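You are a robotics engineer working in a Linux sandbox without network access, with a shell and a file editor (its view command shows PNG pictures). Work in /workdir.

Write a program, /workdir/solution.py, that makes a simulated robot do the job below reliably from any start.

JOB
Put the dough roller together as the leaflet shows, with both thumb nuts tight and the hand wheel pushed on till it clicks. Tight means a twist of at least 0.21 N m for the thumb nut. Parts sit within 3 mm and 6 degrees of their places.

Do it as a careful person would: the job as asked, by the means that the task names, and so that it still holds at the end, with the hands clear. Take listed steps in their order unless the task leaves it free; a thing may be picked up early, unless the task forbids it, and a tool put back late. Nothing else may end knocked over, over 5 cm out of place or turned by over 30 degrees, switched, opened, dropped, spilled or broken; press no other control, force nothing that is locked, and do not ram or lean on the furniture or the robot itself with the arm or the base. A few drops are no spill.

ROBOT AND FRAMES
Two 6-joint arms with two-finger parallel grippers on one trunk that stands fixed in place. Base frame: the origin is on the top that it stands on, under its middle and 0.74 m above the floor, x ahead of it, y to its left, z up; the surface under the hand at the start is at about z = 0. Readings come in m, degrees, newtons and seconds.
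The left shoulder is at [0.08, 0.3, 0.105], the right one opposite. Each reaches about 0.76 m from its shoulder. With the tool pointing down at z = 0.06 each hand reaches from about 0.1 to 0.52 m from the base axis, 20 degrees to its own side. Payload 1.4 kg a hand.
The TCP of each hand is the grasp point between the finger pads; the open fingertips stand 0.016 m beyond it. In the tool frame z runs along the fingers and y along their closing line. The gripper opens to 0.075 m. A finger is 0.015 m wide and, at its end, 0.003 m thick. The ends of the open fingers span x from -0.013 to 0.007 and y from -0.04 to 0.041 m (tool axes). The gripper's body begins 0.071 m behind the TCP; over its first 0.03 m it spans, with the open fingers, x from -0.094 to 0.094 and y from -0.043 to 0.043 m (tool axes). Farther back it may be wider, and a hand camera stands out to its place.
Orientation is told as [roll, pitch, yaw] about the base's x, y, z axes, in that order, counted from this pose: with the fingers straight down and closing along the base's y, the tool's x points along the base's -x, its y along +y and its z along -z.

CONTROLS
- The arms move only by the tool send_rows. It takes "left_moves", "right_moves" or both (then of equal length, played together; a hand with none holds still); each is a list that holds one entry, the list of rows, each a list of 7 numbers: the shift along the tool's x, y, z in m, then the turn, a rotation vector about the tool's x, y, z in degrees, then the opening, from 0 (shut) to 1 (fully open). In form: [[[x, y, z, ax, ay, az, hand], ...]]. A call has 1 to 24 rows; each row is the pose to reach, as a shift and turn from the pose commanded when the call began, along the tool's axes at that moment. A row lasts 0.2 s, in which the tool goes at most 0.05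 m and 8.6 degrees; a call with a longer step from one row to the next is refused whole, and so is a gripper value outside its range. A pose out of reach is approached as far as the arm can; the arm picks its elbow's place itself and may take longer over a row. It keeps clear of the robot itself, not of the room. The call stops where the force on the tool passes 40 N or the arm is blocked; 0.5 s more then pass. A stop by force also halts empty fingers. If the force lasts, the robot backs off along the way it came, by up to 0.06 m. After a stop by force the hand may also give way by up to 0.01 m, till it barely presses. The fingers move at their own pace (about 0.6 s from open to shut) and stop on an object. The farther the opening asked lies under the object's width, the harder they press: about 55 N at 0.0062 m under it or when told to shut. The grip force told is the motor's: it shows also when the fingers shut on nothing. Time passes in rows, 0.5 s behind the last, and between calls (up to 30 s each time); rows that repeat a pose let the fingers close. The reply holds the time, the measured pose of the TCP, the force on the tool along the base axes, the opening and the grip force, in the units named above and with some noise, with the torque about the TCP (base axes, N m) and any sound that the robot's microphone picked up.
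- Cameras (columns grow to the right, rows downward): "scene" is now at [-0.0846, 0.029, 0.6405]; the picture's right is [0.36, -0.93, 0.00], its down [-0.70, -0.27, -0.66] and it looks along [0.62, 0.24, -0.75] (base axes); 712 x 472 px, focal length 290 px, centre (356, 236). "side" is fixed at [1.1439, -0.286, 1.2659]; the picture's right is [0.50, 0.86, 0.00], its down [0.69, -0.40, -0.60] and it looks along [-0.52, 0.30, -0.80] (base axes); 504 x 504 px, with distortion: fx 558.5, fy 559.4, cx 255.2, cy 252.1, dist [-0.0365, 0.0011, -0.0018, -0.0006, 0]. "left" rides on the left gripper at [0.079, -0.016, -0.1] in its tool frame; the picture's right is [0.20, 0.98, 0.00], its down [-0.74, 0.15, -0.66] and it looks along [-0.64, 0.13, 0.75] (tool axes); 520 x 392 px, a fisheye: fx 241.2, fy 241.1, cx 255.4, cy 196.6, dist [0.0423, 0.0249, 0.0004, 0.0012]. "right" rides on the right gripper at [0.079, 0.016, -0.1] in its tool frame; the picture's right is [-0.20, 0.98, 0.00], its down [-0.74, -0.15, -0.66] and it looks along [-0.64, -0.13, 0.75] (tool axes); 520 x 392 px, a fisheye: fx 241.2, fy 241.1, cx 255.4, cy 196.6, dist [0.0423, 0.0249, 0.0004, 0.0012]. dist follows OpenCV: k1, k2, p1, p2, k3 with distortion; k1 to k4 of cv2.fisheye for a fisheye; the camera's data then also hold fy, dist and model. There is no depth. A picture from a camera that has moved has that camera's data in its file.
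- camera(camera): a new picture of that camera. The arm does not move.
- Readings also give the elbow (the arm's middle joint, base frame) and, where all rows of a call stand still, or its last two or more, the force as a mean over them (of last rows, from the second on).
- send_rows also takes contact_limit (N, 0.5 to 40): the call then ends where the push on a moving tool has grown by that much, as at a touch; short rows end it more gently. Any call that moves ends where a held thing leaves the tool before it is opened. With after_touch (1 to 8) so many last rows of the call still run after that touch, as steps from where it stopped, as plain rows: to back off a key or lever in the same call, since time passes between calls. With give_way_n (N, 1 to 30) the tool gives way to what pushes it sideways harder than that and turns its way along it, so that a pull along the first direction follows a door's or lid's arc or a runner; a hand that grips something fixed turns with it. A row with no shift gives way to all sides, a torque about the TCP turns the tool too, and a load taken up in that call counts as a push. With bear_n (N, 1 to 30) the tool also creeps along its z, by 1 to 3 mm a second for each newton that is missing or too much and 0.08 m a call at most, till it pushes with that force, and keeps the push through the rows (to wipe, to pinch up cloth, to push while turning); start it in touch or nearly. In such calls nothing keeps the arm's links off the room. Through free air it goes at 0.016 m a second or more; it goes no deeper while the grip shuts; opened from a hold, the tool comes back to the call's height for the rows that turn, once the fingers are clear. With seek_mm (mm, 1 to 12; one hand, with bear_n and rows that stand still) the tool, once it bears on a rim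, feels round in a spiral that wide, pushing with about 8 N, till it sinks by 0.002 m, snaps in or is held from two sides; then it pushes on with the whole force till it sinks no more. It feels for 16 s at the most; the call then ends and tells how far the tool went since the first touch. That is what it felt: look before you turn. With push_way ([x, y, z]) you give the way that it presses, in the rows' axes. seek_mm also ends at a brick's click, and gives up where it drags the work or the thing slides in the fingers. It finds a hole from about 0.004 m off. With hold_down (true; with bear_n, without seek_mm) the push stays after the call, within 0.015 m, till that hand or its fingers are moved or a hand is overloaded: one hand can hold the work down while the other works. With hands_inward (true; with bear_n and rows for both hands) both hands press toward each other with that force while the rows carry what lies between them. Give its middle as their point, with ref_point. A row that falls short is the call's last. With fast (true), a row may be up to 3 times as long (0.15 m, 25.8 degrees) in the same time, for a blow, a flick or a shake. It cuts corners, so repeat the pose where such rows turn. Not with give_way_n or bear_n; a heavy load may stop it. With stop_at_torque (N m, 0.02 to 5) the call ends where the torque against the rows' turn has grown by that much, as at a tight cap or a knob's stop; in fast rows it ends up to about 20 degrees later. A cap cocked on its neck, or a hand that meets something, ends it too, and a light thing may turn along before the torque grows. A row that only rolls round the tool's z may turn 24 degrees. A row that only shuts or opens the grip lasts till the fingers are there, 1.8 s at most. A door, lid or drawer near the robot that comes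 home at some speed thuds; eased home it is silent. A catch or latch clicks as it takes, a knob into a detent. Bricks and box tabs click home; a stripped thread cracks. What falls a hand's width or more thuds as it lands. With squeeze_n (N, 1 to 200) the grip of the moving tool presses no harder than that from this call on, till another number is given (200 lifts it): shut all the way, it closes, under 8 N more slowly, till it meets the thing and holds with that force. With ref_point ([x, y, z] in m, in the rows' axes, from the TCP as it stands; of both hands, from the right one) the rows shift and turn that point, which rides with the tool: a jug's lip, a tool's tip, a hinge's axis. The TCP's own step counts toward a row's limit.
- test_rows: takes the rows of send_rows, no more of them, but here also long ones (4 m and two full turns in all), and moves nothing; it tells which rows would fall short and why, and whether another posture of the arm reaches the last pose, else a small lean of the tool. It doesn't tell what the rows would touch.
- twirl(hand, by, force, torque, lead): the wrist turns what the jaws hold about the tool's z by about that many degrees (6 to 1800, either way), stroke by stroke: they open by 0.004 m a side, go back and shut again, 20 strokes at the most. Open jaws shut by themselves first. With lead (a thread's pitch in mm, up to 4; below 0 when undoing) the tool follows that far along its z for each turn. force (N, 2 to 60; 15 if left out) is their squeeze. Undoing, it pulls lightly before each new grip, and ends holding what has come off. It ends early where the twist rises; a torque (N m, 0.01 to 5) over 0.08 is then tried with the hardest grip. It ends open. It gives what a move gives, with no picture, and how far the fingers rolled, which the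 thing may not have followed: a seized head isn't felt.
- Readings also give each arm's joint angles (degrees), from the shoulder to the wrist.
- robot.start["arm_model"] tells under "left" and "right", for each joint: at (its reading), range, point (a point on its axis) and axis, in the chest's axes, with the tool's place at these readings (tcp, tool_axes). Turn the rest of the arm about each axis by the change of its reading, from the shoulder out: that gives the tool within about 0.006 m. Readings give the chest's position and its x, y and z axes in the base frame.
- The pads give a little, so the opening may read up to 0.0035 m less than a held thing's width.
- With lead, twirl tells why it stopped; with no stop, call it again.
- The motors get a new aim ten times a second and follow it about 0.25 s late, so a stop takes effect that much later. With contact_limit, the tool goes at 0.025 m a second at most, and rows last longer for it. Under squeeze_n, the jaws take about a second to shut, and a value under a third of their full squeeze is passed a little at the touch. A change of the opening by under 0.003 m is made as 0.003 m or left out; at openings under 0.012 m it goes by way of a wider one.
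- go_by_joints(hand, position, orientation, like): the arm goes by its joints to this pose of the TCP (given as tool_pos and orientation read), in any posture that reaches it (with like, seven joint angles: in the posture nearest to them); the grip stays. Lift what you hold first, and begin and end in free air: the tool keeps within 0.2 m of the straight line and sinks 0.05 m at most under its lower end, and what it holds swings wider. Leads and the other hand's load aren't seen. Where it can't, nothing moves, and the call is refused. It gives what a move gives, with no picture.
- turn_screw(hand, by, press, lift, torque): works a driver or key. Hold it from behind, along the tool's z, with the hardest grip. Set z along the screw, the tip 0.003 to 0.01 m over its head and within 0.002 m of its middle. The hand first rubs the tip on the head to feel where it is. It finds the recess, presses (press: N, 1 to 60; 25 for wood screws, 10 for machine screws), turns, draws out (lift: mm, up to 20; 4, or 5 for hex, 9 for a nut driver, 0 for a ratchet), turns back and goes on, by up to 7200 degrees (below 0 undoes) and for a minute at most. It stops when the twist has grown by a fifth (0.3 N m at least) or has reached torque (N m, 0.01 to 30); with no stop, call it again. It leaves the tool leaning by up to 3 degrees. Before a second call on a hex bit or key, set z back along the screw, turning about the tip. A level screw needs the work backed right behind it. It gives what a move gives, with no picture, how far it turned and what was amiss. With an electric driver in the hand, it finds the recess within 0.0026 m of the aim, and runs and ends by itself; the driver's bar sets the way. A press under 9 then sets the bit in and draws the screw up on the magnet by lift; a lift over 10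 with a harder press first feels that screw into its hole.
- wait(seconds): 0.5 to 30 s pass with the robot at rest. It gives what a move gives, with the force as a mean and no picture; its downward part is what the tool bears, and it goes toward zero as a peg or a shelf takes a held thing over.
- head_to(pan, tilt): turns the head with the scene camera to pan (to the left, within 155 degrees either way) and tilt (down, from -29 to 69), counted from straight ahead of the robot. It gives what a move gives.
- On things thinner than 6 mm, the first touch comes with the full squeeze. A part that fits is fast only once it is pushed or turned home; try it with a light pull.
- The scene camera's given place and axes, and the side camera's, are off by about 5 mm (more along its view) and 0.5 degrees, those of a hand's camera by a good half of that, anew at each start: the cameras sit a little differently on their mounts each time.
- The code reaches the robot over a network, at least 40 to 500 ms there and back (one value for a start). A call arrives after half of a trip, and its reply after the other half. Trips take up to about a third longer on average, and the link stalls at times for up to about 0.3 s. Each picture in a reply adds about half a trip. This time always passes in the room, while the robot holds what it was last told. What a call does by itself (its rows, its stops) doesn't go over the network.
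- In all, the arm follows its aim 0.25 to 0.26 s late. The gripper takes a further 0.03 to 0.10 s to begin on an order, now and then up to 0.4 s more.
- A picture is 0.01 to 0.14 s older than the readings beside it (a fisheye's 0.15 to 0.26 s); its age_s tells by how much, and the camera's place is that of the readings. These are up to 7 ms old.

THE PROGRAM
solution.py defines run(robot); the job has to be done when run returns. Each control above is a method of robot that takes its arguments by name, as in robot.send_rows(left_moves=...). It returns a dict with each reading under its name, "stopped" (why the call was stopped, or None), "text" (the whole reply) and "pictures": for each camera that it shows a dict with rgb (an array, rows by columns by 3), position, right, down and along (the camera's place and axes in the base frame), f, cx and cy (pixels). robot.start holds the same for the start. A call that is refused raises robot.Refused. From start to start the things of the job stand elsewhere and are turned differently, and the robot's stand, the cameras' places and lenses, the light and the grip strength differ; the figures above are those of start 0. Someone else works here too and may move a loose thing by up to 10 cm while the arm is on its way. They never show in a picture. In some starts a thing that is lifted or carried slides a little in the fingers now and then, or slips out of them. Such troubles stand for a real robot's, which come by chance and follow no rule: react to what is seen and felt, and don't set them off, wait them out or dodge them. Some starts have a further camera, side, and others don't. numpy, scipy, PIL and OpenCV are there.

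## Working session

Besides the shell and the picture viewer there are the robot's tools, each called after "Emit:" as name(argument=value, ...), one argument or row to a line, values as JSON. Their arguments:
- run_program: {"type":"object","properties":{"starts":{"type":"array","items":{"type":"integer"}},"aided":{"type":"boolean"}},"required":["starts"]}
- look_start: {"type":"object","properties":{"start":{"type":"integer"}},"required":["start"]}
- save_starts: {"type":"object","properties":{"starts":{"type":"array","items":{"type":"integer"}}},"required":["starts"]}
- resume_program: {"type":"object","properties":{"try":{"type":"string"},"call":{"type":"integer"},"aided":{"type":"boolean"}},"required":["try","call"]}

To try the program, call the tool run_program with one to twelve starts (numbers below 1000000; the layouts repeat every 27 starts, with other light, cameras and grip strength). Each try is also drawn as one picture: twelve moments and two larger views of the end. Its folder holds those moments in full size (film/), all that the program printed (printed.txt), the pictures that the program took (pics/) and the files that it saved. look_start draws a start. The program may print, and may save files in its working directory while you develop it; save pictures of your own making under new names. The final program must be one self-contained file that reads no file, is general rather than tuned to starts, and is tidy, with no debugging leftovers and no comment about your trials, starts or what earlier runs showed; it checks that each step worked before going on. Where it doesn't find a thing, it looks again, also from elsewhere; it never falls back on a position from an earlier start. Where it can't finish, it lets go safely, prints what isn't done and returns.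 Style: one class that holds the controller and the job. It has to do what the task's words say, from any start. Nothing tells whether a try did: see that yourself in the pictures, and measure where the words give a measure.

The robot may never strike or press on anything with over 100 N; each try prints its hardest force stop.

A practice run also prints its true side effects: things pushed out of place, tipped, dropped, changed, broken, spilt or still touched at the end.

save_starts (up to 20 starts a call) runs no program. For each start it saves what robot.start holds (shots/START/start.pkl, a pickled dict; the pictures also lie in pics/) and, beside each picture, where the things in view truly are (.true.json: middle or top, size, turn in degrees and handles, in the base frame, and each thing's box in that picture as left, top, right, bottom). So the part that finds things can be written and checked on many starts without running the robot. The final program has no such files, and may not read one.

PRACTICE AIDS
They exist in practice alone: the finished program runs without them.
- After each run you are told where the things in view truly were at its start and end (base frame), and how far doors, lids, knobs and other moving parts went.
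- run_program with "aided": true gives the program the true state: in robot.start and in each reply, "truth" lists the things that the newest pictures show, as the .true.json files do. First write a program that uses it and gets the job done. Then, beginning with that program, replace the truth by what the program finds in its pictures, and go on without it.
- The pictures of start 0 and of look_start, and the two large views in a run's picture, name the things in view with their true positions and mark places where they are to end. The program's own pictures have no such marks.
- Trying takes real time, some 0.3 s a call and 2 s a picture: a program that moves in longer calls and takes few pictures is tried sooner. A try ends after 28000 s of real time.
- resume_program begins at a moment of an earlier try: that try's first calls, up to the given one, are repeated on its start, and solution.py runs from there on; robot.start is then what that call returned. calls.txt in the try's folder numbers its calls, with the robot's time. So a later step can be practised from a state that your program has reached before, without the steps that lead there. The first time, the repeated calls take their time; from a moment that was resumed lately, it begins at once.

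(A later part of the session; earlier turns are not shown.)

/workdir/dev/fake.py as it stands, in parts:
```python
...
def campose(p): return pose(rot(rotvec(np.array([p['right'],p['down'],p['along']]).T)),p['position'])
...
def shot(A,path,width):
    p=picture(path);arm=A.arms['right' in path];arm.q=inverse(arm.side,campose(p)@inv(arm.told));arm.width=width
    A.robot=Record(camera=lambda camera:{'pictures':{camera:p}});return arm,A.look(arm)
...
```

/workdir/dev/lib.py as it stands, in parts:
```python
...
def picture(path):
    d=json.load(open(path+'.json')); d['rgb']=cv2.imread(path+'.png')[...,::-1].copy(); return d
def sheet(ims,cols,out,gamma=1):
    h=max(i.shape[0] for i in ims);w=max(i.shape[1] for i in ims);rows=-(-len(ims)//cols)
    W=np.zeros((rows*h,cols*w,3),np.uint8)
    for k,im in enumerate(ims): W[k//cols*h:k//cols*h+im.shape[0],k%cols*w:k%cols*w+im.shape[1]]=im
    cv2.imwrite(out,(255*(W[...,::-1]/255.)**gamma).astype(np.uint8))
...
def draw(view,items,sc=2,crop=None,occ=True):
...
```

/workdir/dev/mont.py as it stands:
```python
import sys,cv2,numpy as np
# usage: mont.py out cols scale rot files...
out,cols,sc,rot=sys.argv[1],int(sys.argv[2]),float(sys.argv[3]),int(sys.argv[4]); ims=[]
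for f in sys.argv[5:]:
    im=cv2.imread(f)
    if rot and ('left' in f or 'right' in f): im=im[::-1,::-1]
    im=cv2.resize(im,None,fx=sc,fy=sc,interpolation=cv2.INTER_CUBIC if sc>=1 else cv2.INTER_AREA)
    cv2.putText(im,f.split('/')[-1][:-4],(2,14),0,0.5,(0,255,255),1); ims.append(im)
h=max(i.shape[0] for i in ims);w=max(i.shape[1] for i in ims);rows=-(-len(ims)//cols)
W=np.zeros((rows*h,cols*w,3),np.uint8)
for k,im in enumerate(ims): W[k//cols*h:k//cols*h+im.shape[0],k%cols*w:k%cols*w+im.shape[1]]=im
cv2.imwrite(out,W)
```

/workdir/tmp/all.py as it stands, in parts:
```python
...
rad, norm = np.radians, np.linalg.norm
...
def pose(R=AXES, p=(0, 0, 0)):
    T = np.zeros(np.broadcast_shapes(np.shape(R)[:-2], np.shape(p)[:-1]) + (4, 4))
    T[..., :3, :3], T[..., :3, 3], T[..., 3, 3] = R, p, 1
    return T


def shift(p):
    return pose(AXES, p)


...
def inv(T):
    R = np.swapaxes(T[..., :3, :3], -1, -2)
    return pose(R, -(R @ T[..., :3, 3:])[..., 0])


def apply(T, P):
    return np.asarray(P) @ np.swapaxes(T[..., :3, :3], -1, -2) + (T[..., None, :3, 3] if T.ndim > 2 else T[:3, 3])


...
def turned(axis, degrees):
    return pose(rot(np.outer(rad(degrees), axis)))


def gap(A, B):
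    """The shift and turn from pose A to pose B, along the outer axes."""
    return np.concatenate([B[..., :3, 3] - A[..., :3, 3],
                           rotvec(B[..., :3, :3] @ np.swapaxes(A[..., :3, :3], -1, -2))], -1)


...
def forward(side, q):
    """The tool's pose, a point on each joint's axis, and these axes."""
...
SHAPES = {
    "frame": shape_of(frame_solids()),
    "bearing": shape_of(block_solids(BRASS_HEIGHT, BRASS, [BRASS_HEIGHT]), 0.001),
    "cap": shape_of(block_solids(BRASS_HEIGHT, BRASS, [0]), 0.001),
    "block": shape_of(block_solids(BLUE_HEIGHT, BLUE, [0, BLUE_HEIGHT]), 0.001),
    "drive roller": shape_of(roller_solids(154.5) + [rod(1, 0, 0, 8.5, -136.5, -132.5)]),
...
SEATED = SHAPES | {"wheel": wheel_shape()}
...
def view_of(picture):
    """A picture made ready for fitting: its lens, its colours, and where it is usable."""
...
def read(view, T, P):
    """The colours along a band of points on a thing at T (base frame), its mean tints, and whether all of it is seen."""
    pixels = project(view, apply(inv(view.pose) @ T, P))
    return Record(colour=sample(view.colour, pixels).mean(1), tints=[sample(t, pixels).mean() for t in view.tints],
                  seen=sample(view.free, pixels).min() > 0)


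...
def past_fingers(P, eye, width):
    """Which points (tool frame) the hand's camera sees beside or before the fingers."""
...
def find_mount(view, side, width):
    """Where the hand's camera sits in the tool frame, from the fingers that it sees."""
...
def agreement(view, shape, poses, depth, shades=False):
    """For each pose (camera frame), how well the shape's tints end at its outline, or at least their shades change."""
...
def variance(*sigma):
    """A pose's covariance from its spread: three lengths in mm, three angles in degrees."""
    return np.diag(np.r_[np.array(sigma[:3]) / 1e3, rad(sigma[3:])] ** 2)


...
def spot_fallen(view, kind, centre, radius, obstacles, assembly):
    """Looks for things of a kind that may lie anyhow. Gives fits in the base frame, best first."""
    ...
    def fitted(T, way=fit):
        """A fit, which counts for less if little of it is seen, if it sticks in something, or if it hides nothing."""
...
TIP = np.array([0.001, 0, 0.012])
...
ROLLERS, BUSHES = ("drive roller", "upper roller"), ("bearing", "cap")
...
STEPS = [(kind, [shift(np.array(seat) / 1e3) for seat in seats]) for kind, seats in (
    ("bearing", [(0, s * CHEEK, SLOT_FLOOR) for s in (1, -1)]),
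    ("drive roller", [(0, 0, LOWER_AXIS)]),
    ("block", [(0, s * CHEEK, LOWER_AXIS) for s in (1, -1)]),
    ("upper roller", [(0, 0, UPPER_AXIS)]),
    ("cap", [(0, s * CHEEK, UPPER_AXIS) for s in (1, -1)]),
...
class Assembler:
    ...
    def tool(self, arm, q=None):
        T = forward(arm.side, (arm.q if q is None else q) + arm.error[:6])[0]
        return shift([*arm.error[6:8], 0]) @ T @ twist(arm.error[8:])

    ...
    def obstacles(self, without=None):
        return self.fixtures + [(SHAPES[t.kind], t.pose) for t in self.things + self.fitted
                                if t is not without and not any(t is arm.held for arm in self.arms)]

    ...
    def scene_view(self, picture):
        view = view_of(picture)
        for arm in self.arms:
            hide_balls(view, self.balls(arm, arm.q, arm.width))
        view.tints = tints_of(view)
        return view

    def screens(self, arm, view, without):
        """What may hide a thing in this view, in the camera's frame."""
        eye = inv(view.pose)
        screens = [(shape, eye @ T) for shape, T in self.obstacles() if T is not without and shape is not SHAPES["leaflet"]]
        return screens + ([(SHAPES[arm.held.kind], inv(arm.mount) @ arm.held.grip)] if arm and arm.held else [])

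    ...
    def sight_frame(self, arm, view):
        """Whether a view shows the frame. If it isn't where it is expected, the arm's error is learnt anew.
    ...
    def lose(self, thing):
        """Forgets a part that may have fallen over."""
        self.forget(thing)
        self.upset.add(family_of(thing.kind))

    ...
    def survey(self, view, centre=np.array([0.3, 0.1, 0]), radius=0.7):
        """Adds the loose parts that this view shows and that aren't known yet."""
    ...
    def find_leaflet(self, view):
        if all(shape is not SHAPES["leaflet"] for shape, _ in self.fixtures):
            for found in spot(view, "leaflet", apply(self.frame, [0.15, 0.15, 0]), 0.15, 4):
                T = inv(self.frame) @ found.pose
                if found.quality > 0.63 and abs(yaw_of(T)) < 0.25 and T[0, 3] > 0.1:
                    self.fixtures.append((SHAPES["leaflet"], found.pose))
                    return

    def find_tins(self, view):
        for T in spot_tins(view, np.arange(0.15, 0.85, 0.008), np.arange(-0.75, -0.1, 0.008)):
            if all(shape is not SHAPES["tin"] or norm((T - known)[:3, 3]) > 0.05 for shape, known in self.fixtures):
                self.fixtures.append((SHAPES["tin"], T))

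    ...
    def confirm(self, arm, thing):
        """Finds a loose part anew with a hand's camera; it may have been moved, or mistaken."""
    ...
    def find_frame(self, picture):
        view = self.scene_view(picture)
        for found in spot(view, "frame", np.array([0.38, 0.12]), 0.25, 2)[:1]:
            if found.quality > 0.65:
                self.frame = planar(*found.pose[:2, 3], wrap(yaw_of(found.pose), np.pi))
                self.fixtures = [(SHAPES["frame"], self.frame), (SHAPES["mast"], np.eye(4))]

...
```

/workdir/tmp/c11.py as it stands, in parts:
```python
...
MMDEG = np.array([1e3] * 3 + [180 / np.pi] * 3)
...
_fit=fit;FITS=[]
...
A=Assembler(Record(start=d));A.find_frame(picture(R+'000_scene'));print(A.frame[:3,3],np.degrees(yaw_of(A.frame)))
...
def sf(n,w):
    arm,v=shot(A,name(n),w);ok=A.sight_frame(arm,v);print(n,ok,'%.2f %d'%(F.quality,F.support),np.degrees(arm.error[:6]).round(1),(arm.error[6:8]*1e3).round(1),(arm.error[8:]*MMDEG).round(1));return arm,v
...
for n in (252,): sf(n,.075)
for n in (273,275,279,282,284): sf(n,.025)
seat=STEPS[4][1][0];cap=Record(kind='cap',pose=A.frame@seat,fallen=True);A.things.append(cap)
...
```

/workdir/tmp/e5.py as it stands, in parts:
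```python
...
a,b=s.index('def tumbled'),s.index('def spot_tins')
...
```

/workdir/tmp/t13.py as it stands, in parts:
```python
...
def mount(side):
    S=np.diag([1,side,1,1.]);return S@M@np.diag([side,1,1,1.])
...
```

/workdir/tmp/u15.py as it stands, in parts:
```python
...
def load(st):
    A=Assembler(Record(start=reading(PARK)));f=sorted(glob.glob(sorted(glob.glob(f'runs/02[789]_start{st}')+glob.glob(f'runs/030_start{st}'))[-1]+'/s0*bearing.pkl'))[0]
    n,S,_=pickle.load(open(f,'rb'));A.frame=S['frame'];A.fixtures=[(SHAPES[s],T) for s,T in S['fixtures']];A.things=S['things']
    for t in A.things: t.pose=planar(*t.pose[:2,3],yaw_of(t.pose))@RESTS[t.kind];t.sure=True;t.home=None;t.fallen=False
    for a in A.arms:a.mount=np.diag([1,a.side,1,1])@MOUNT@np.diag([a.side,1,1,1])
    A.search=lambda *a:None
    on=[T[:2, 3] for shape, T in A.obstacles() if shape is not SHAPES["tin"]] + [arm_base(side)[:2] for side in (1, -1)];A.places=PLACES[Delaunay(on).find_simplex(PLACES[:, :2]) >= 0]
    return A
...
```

View /workdir/tmp/m.jpg

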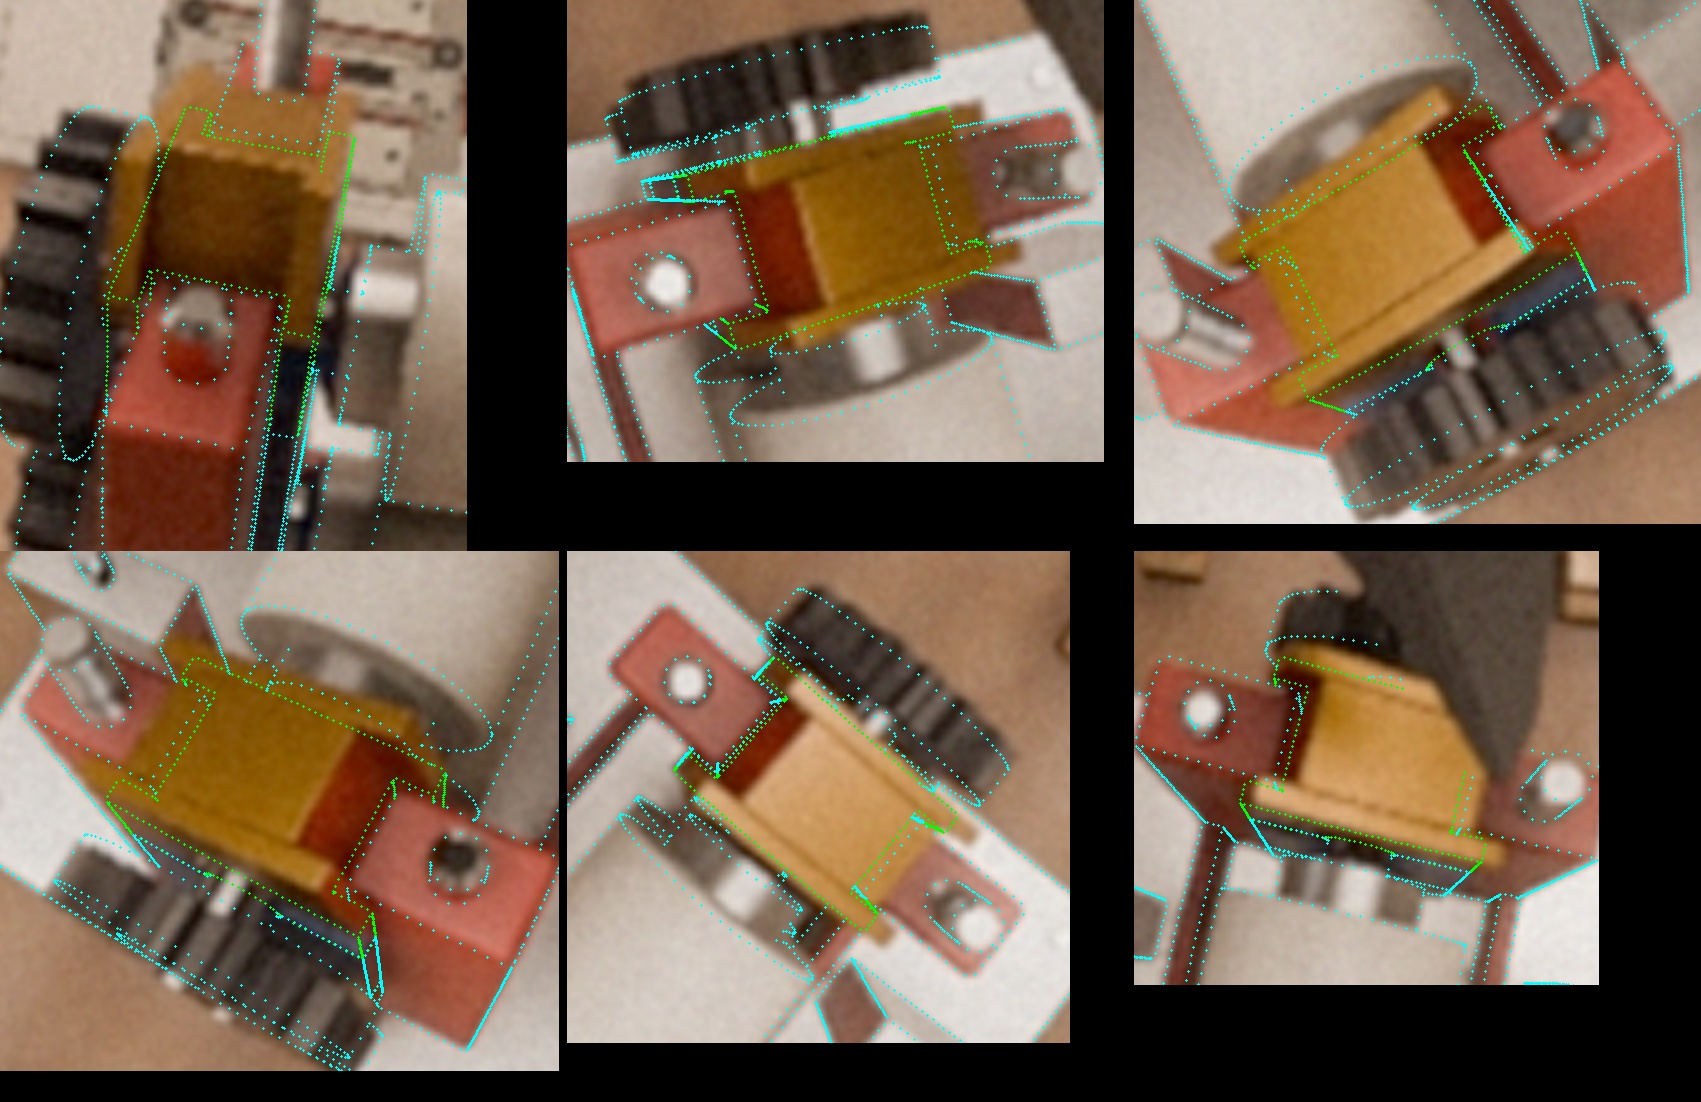

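```bash
cd /workdir && python3 - <<'EOF'
s=open('tmp/c11.py').read()
s=s[:s.index("for n in (273,275")]+'''
seat=STEPS[4][1][0];cap=Record(kind='cap',pose=A.frame@seat,fallen=True);A.things.append(cap);ims=[]
for n,w in ((273,.025),(275,.025),(279,.025),(282,.025),(284,.025),(289,.075),(291,.075),(296,.022),(308,.075),(314,.022),(345,.075),(350,.075)):
    arm,v=sf(n,w);others=A.screens(arm,v,cap.pose)
    if w==.025: v.free=v.whole;v.sees=lambda P: past_fingers(apply(arm.mount, P), arm.mount[:3, 3], arm.width)
    fs=[_fit(v,SHAPES['cap'],inv(v.pose)@A.frame@shift([x,0,h])@seat@turned(Y,[t])[0],variance(2,1,3,2,5,2),others) for h in np.arange(0.0,.06 if w==.025 else .027,.004) for t in (-24,-16,-8,0,8,16,24) for x in (-.003,0,.003)]
    fs.sort(key=lambda f:-f.quality)
    for f in fs[:2]: print('    q %.2f n %d'%(f.quality,f.support),(gap(seat,inv(A.frame)@v.pose@f.pose)*MMDEG).round(1))
    print('    tip',(apply(inv(A.frame@seat)@A.tool(arm),TIP)*1e3).round(1))
    ims.append(draw(v,[(SEATED['cap'],fs[0].pose)],4,25))
sheet(ims,4,'tmp/m.jpg')
'''
open('tmp/c12.py','w').write(s)
EOF
python3 tmp/c12.py
```

```text
[0.4094 0.139  0.    ] 2.825382176797098
[-0.7394  4.083  -5.2698  0.0928 -0.0577  0.0087]
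[-1.7305 -0.6088  0.2817 -0.1637  0.0221  0.0297]
0 True 0.83 1231 [ 0.4  0.3 -0.2  2.1 -3.3 -0.4] [3.1 0.4] [-0.2  0.  -0.2  0.1  0.1 -0. ]
9 False 0.58 534 [0. 0. 0. 0. 0. 0.] [0. 0.] [0. 0. 0. 0. 0. 0.]
252 True 0.79 956 [ 0.6  0.3 -0.1  2.2 -3.1 -0.2] [ 3.9 -0.5] [-0.8 -0.1  0.1 -0.  -0.3 -0. ]
273 True 0.74 608 [ 0.5  0.2 -0.1  2.3 -3.1 -0.1] [ 4.3 -0.4] [ 0.2 -0.3  0.2  0.1  0.1  0.3]
    q 0.87 n 166 [-2.  -0.1 59.2 -1.1 -0.1  0.2]
    q 0.85 n 161 [-1.1  0.1 58.7 -1.2 -0.3  0.3]
    tip [-3.1 -0.1 72.5]
275 True 0.77 725 [ 0.5  0.2  0.   2.2 -3.1 -0.1] [ 4.6 -0.3] [ 0.3  0.4  0.6  0.1 -0.   0.2]
    q 0.88 n 169 [-1.4  0.7 28.7 -0.2 -2.5 -0.2]
    q 0.87 n 170 [-2.3  0.6 29.1 -0.2 -2.1 -0.1]
    tip [-1.9  0.7 41.4]
279 True 0.66 503 [ 0.5  0.2  0.   2.2 -3.1 -0.1] [ 4.7 -0.1] [ 0.5 -0.5  0.8  0.1  0.1  0.4]
    q 0.86 n 167 [-0.3  0.5 24.7  0.4 -1.5 -0.3]
    q 0.85 n 167 [-1.3  0.5 25.2  0.6 -1.2 -0.2]
    tip [ 0.3  0.4 36.9]
282 True 0.75 738 [ 0.5  0.1  0.1  2.2 -3.1 -0.1] [ 5.1 -0.1] [ 0.3 -0.9  0.3  0.1  0.1  0.4]
    q 0.80 n 125 [ 0.3 -0.8  7.9  0.3  1.5  0.3]
    q 0.79 n 126 [-0.6 -0.9  8.4  0.4  1.7  0.5]
    tip [ 1.7 -1.  20. ]
284 True 0.81 911 [ 0.5  0.1  0.1  2.3 -3.1 -0.2] [4.9 0. ] [ 0.3 -0.7 -0.2  0.2  0.1  0.3]
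    q 0.81 n 124 [-0.6 -0.6  4.  -1.  -2.1  1.1]
    q 0.80 n 112 [-1.5 -0.7  4.5 -1.2 -2.1  0.9]
    tip [ 1.  -0.7 15.7]
289 True 0.72 478 [ 0.5  0.1  0.1  2.3 -3.1 -0.2] [ 4.9 -0. ] [ 0.5 -1.   0.1  0.1  0.2  0.3]
    q 0.79 n 162 [-2.4  0.4 13.   0.1 18.1  0.2]
    q 0.79 n 160 [-2.5  0.4 13.1  0.1 18.2  0.2]
    tip [ 1.3 -1.5 64. ]
291 True 0.76 844 [ 0.5  0.4 -0.2  2.3 -3.1 -0.2] [4.2 0.4] [-1.6 -0.3 -0.2 -0.1 -0.  -0.1]
    q 0.89 n 171 [-1.3 -0.  11.8 -0.5 17.5 -0.5]
    q 0.89 n 176 [-1.1 -0.2  9.6 -0.6 18.1 -0.5]
    tip [50.  -2.1 92.8]
296 True 0.75 601 [ 0.5  0.4 -0.2  2.4 -3.1 -0.2] [4.2 0. ] [ 0.7  0.  -0.5 -0.1 -0.3 -0. ]
    q 0.95 n 178 [-2.1  0.1 11.8 -0.3 17.4 -0.2]
    q 0.94 n 177 [-2.4 -0.3 12.7 -0.2 17.4 -0.2]
    tip [-0.6 -1.3 65.2]
308 True 0.73 1014 [ 0.4  0.4 -0.3  2.4 -3.1 -0.2] [3.8 0.6] [-0.8 -0.9 -0.3  0.  -0.1  0. ]
    q 0.85 n 169 [-2.3  0.5 13.8 -1.2 17.2 -0. ]
    q 0.85 n 167 [-1.8 -0.4 10.5 -1.2 16.4  0.2]
    tip [ -6.2 -49.9  93.4]
314 True 0.78 730 [ 0.4  0.5 -0.4  2.4 -3.1 -0.2] [3.7 0.3] [-1.1  0.  -0.   0.3 -0.1  0.1]
    q 0.87 n 140 [-1.4 -0.5 12.  -1.1 16.5  0. ]
    q 0.86 n 144 [-1.5 -0.5 12.  -1.  16.8 -0. ]
    tip [-1.6 -0.7 65.7]
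345 True 0.73 1060 [ 0.5  0.5 -0.3  2.4 -3.2 -0.1] [ 4.2 -0.1] [-0.8  0.9 -0.2  0.4  0.   0.1]
    q 0.81 n 163 [-1.1 -0.1 12.9  0.2 15.8  0.2]
    q 0.80 n 162 [-0.9 -0.4 11.6  0.  16.   0.3]
    tip [51.2 -5.4 93.5]
350 True 0.77 906 [ 0.6  0.4 -0.3  2.4 -3.1 -0. ] [ 4.1 -0.6] [ 0.4  0.3 -0.5  0.  -0.3  0.1]
    q 0.87 n 92 [ 1.5  0.7 12.7  4.8  6.4 -1.2]
    q 0.86 n 102 [ 2.   0.7 13.   4.6  4.7 -1.2]
    tip [51.1 -4.1 92.5]
```

View /workdir/tmp/m.jpg

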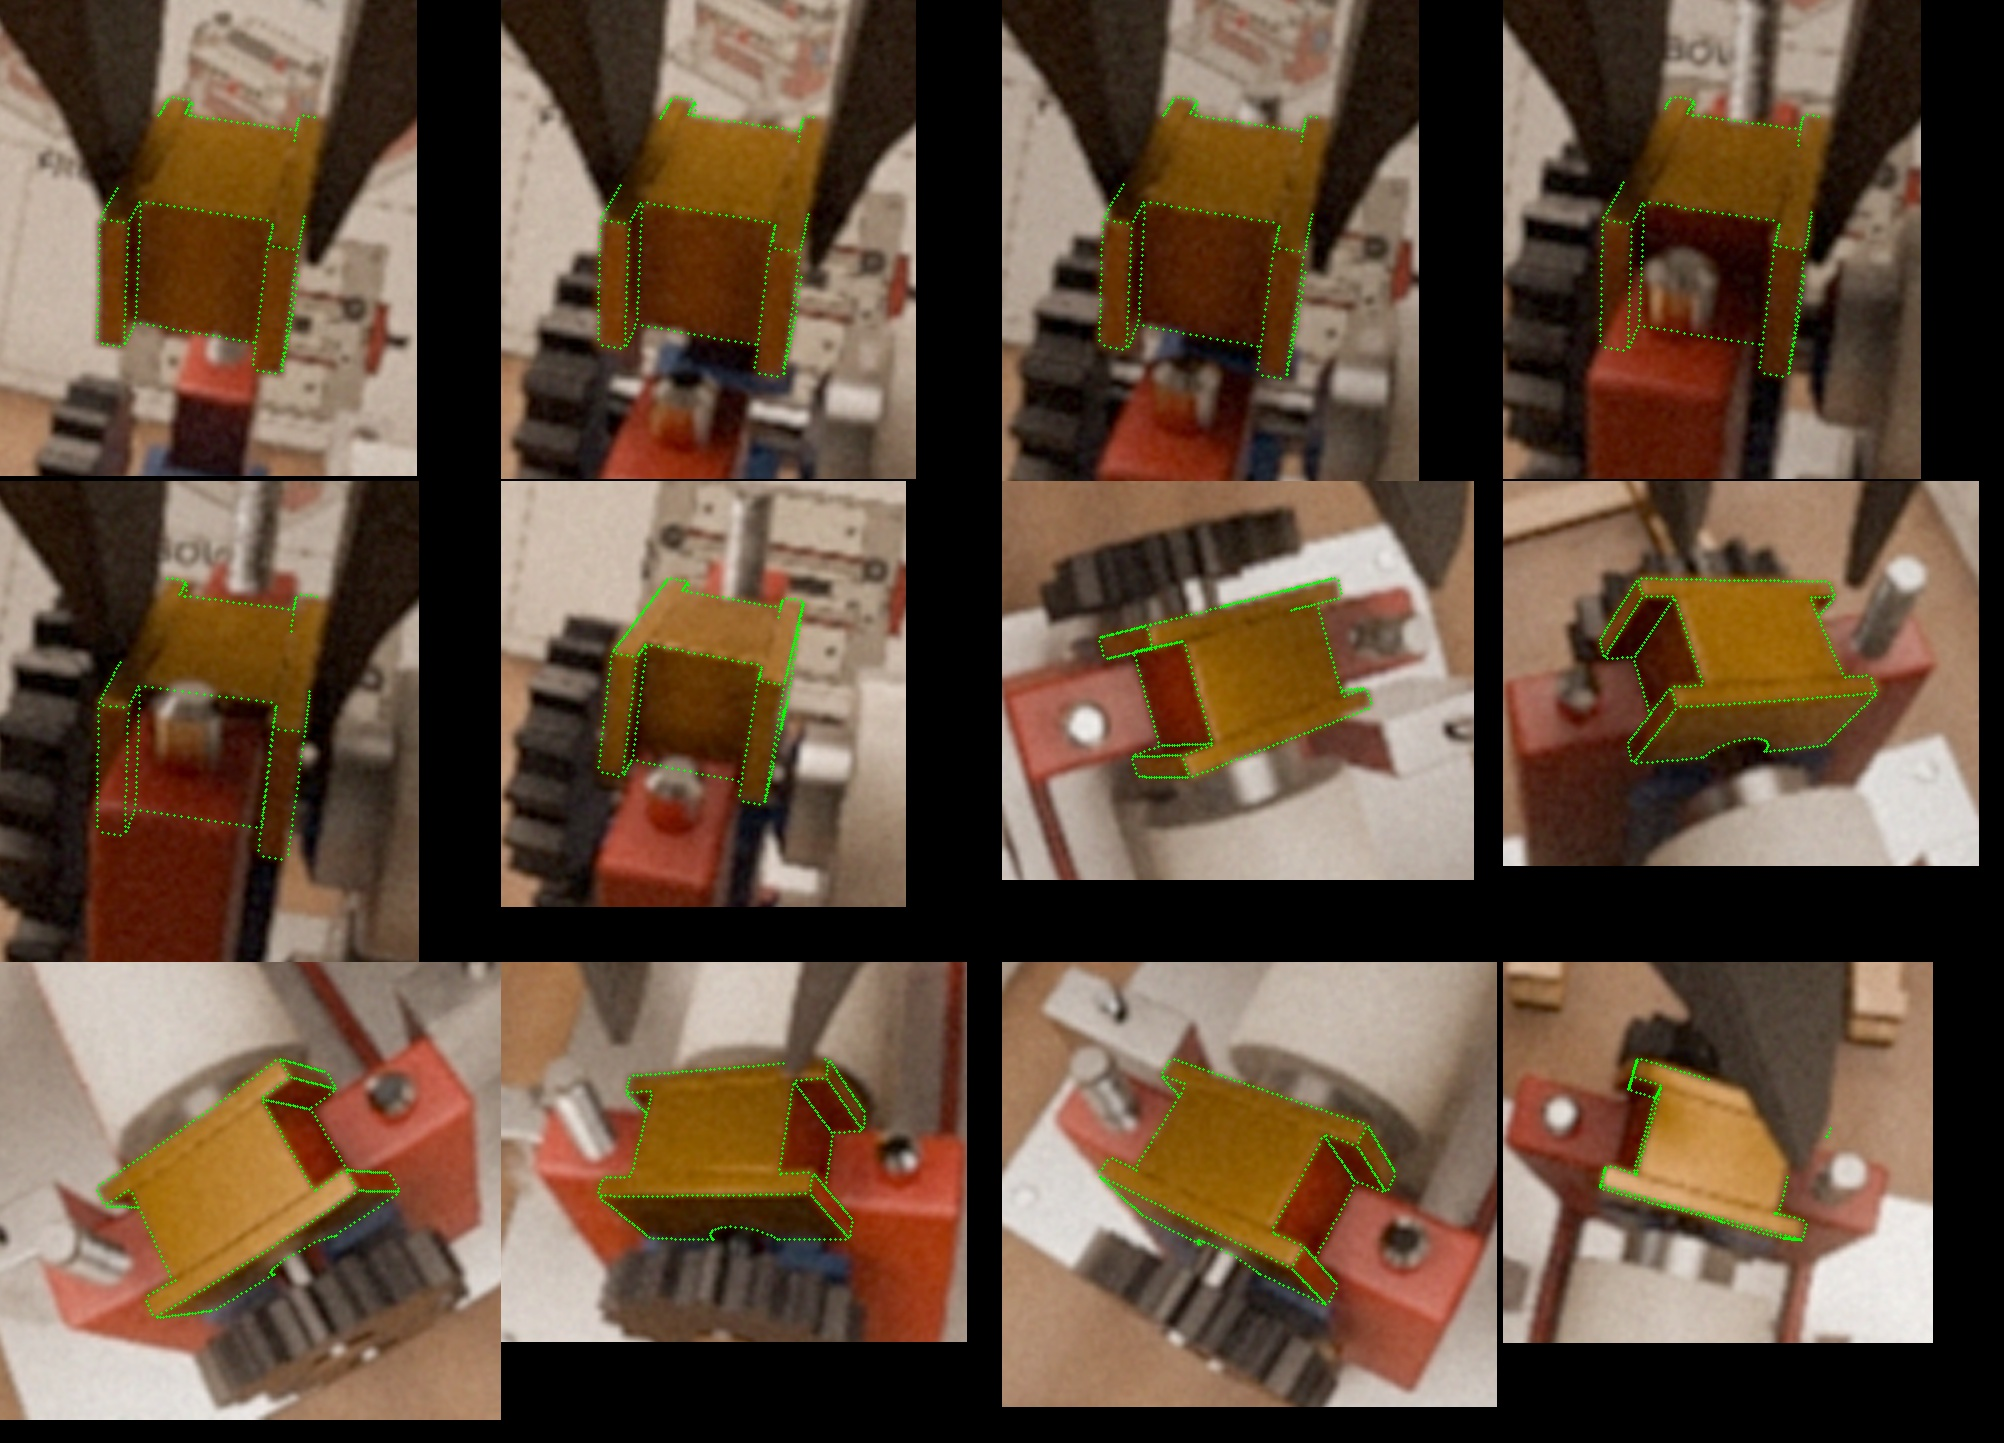

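```bash
cd /workdir && cat > tmp/c13.py <<'EOF'
exec(open('dev/fake.py').read())
R='runs/049_start162/pics/'
MMDEG = np.array([1e3] * 3 + [180 / np.pi] * 3)
_seek=seek
def seek(*a,**k):
    global F;F=_seek(*a,**k);F.view,F.shape=a[:2];return F
d=pickle.load(open('shots/162/start.pkl','rb'))
A=Assembler(Record(start=d));A.find_frame(picture(R+'000_scene'))
for arm in A.arms:
    arm.told=inv(forward(arm.side,arm.q)[0])@campose(d['pictures'][arm.name])
    arm.mount=find_mount(view_of(picture(R+'000_'+arm.name)),arm.side,arm.width)
def name(n): return glob.glob(R+f'{n:03d}_[lr]*.png')[0][:-4] if n else R+'000_left'
def sf(n,w):
    arm,v=shot(A,name(n),w);ok=A.sight_frame(arm,v);print(n,arm.name,ok,'%.2f %d'%(F.quality,F.support),np.degrees(arm.error[:6]).round(1));return arm,v
def show(): print('   known',' '.join('%s(%d,%d,%d|%.1f|%d)'%(t.kind[:5],*apply(t.pose,SHAPES[t.kind].centre)*1e3,t.pose[2,2],t.sure) for t in A.things if t.kind in BUSHES))
sf(0,.075)
for n in (9,12,14,17):
    if not A.arms[1].calibrated: sf(n,.075)
A.arms[0].q=rad([145,45,25,80,0,0]);A.arms[1].q=rad([-130,20,62,80,0,0])
for p in ('024_scene','027_scene','033_scene'):
    if p[:3]=='033': A.arms[0].q=rad([-80,45,25,80,0,0])
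    v=A.scene_view(picture(R+p));A.find_leaflet(v);A.find_tins(v);A.survey(v)
show()
def near(x,y): return min((t for t in A.things if t.kind in BUSHES),key=lambda t:norm(t.pose[:2,3]-[x,y]))
def cf(n,w,t):
    arm,v=shot(A,name(n),w);ok=A.confirm(arm,t);print(n,arm.name,'confirm',ok,'%.2f %d'%(F.quality,F.support),'agree %.2f'%agreement(v,F.shape,F.pose[None],.002,True)[0],'dist %.2f'%norm(F.pose[:3,3]));show();return v
EOF
cat > tmp/c14.py <<'EOF'
exec(open('tmp/c13.py').read())
for n in (52,54,59): sf(n,.025)
sf(75,.075)
for t in [t for t in A.things if t.kind=='bearing']: A.lose(t)
A.fitted.append(Record(kind='bearing',pose=A.frame@STEPS[0][1][0]))
for n in (99,105,108,111):
    arm,v=sf(n,.075);A.survey(v,np.array([.38,-.1,0]),.25);show()
A.things=[t for t in A.things if t.kind not in BUSHES]
ims=[]
for n in (136,141,144,146,149,152,156,159):
    arm,v=sf(n,.075)
    fs=spot_fallen(v,'bearing',np.array([.417,-.223,0]),.25,A.obstacles(),(A.built,A.frame))
    for f in fs[:3]: print('     q %.2f col %.2f n %d'%(f.quality,f.colour,f.support),(apply(f.pose,SHAPES['bearing'].centre)*1e3).round(),f.pose[2,:3].round(2))
    f=min(fs,key=lambda f:norm(f.pose[:2,3]-[.417,-.223]));ims.append(draw(v,[(SHAPES['bearing'],inv(v.pose)@f.pose)],4,25)[:500,:500])
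sheet(ims,4,'tmp/m.jpg')
EOF
python3 tmp/c14.py;  P=runs/049_start162/pics; python3 dev/mont.py tmp/m2.jpg 6 0.55 1 $(ls $P/*.png | grep -v scene | awk -F'[/_]' '$5>=149' | head -42)
```

```text
0 left True 0.77 1673 [ 1.2 -1.7  1.2 -3.5 -1.2 -0.5]
9 right False 0.61 459 [0. 0. 0. 0. 0. 0.]
12 right False 0.56 232 [0. 0. 0. 0. 0. 0.]
14 right False 0.66 228 [0. 0. 0. 0. 0. 0.]
17 right False 0.65 349 [0. 0. 0. 0. 0. 0.]
   known cap(344,-35,9|1.0|0) cap(219,-38,9|1.0|0) beari(356,-136,9|1.0|0) beari(209,-128,9|1.0|0)
52 left True 0.84 1268 [ 1.2 -1.3  0.6 -3.5 -1.3 -0.4]
54 left True 0.80 1186 [ 1.3 -1.3  0.6 -3.5 -1.3 -0.4]
59 left True 0.81 1212 [ 1.3 -1.3  0.6 -3.5 -1.3 -0.4]
75 left True 0.83 1358 [ 1.3 -1.3  0.6 -3.6 -1.3 -0.4]
99 right True 0.72 515 [ 0.9  0.5  0.3  2.  -2.8  1.6]
   known cap(344,-35,9|1.0|0) cap(219,-38,9|1.0|0) cap(430,-23,9|1.0|0)
105 left True 0.72 395 [ 1.2 -0.5  0.  -3.5 -1.2 -0.7]
   known cap(344,-35,9|1.0|0) cap(219,-38,9|1.0|0) cap(430,-23,9|1.0|0)
108 left False 0.00 0 [ 1.2 -0.5  0.  -3.5 -1.2 -0.7]
   known cap(344,-35,9|1.0|0) cap(219,-38,9|1.0|0) cap(430,-23,9|1.0|0)
111 left False 0.00 0 [ 1.2 -0.5  0.  -3.5 -1.2 -0.7]
   known cap(344,-35,9|1.0|0) cap(219,-38,9|1.0|0) cap(430,-23,9|1.0|0)
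136 left False 0.00 0 [ 1.2 -0.5  0.  -3.5 -1.2 -0.7]
     q 0.77 col 0.90 n 113 [ 414. -216.   18.] [ 0.03 -1.   -0.01]
141 right False 0.00 0 [ 0.9  0.5  0.3  2.  -2.8  1.6]
     q 0.80 col 0.97 n 120 [ 404. -224.    7.] [ 0.04 -1.   -0.04]
144 right False 0.00 0 [ 0.9  0.5  0.3  2.  -2.8  1.6]
     q 0.90 col 0.96 n 137 [ 402. -223.    7.] [-0.02 -1.   -0.04]
146 right False 0.03 6 [ 0.9  0.5  0.3  2.  -2.8  1.6]
     q 0.73 col 0.65 n 59 [460. -70.  19.] [-0.02 -0.9   0.43]
     q 0.91 col 0.26 n 125 [ 397. -219.    7.] [0.13 0.99 0.09]
     q 0.69 col 0.65 n 70 [207. -55.   7.] [ 0.05 -0.03 -1.  ]
149 right False 0.00 0 [ 0.9  0.5  0.3  2.  -2.8  1.6]
     q 0.72 col 0.97 n 95 [ 404. -221.   10.] [ 0.01  1.   -0.03]
152 right False 0.16 31 [ 0.9  0.5  0.3  2.  -2.8  1.6]
     q 0.91 col 0.98 n 131 [ 406. -220.   13.] [ 0.03  1.   -0.03]
156 right False 0.04 20 [ 0.9  0.5  0.3  2.  -2.8  1.6]
     q 0.96 col 0.57 n 106 [428. -28.   7.] [ 0.06 -0.21 -0.98]
     q 0.31 col 0.13 n 13 [ 382. -213.   27.] [0.67 0.47 0.57]
159 right True 0.83 58 [ 1.4  0.4  0.4  2.1 -2.7  2.2]
     q 0.83 col 0.82 n 91 [ 408. -216.   14.] [-0.08 -1.   -0.02]
```

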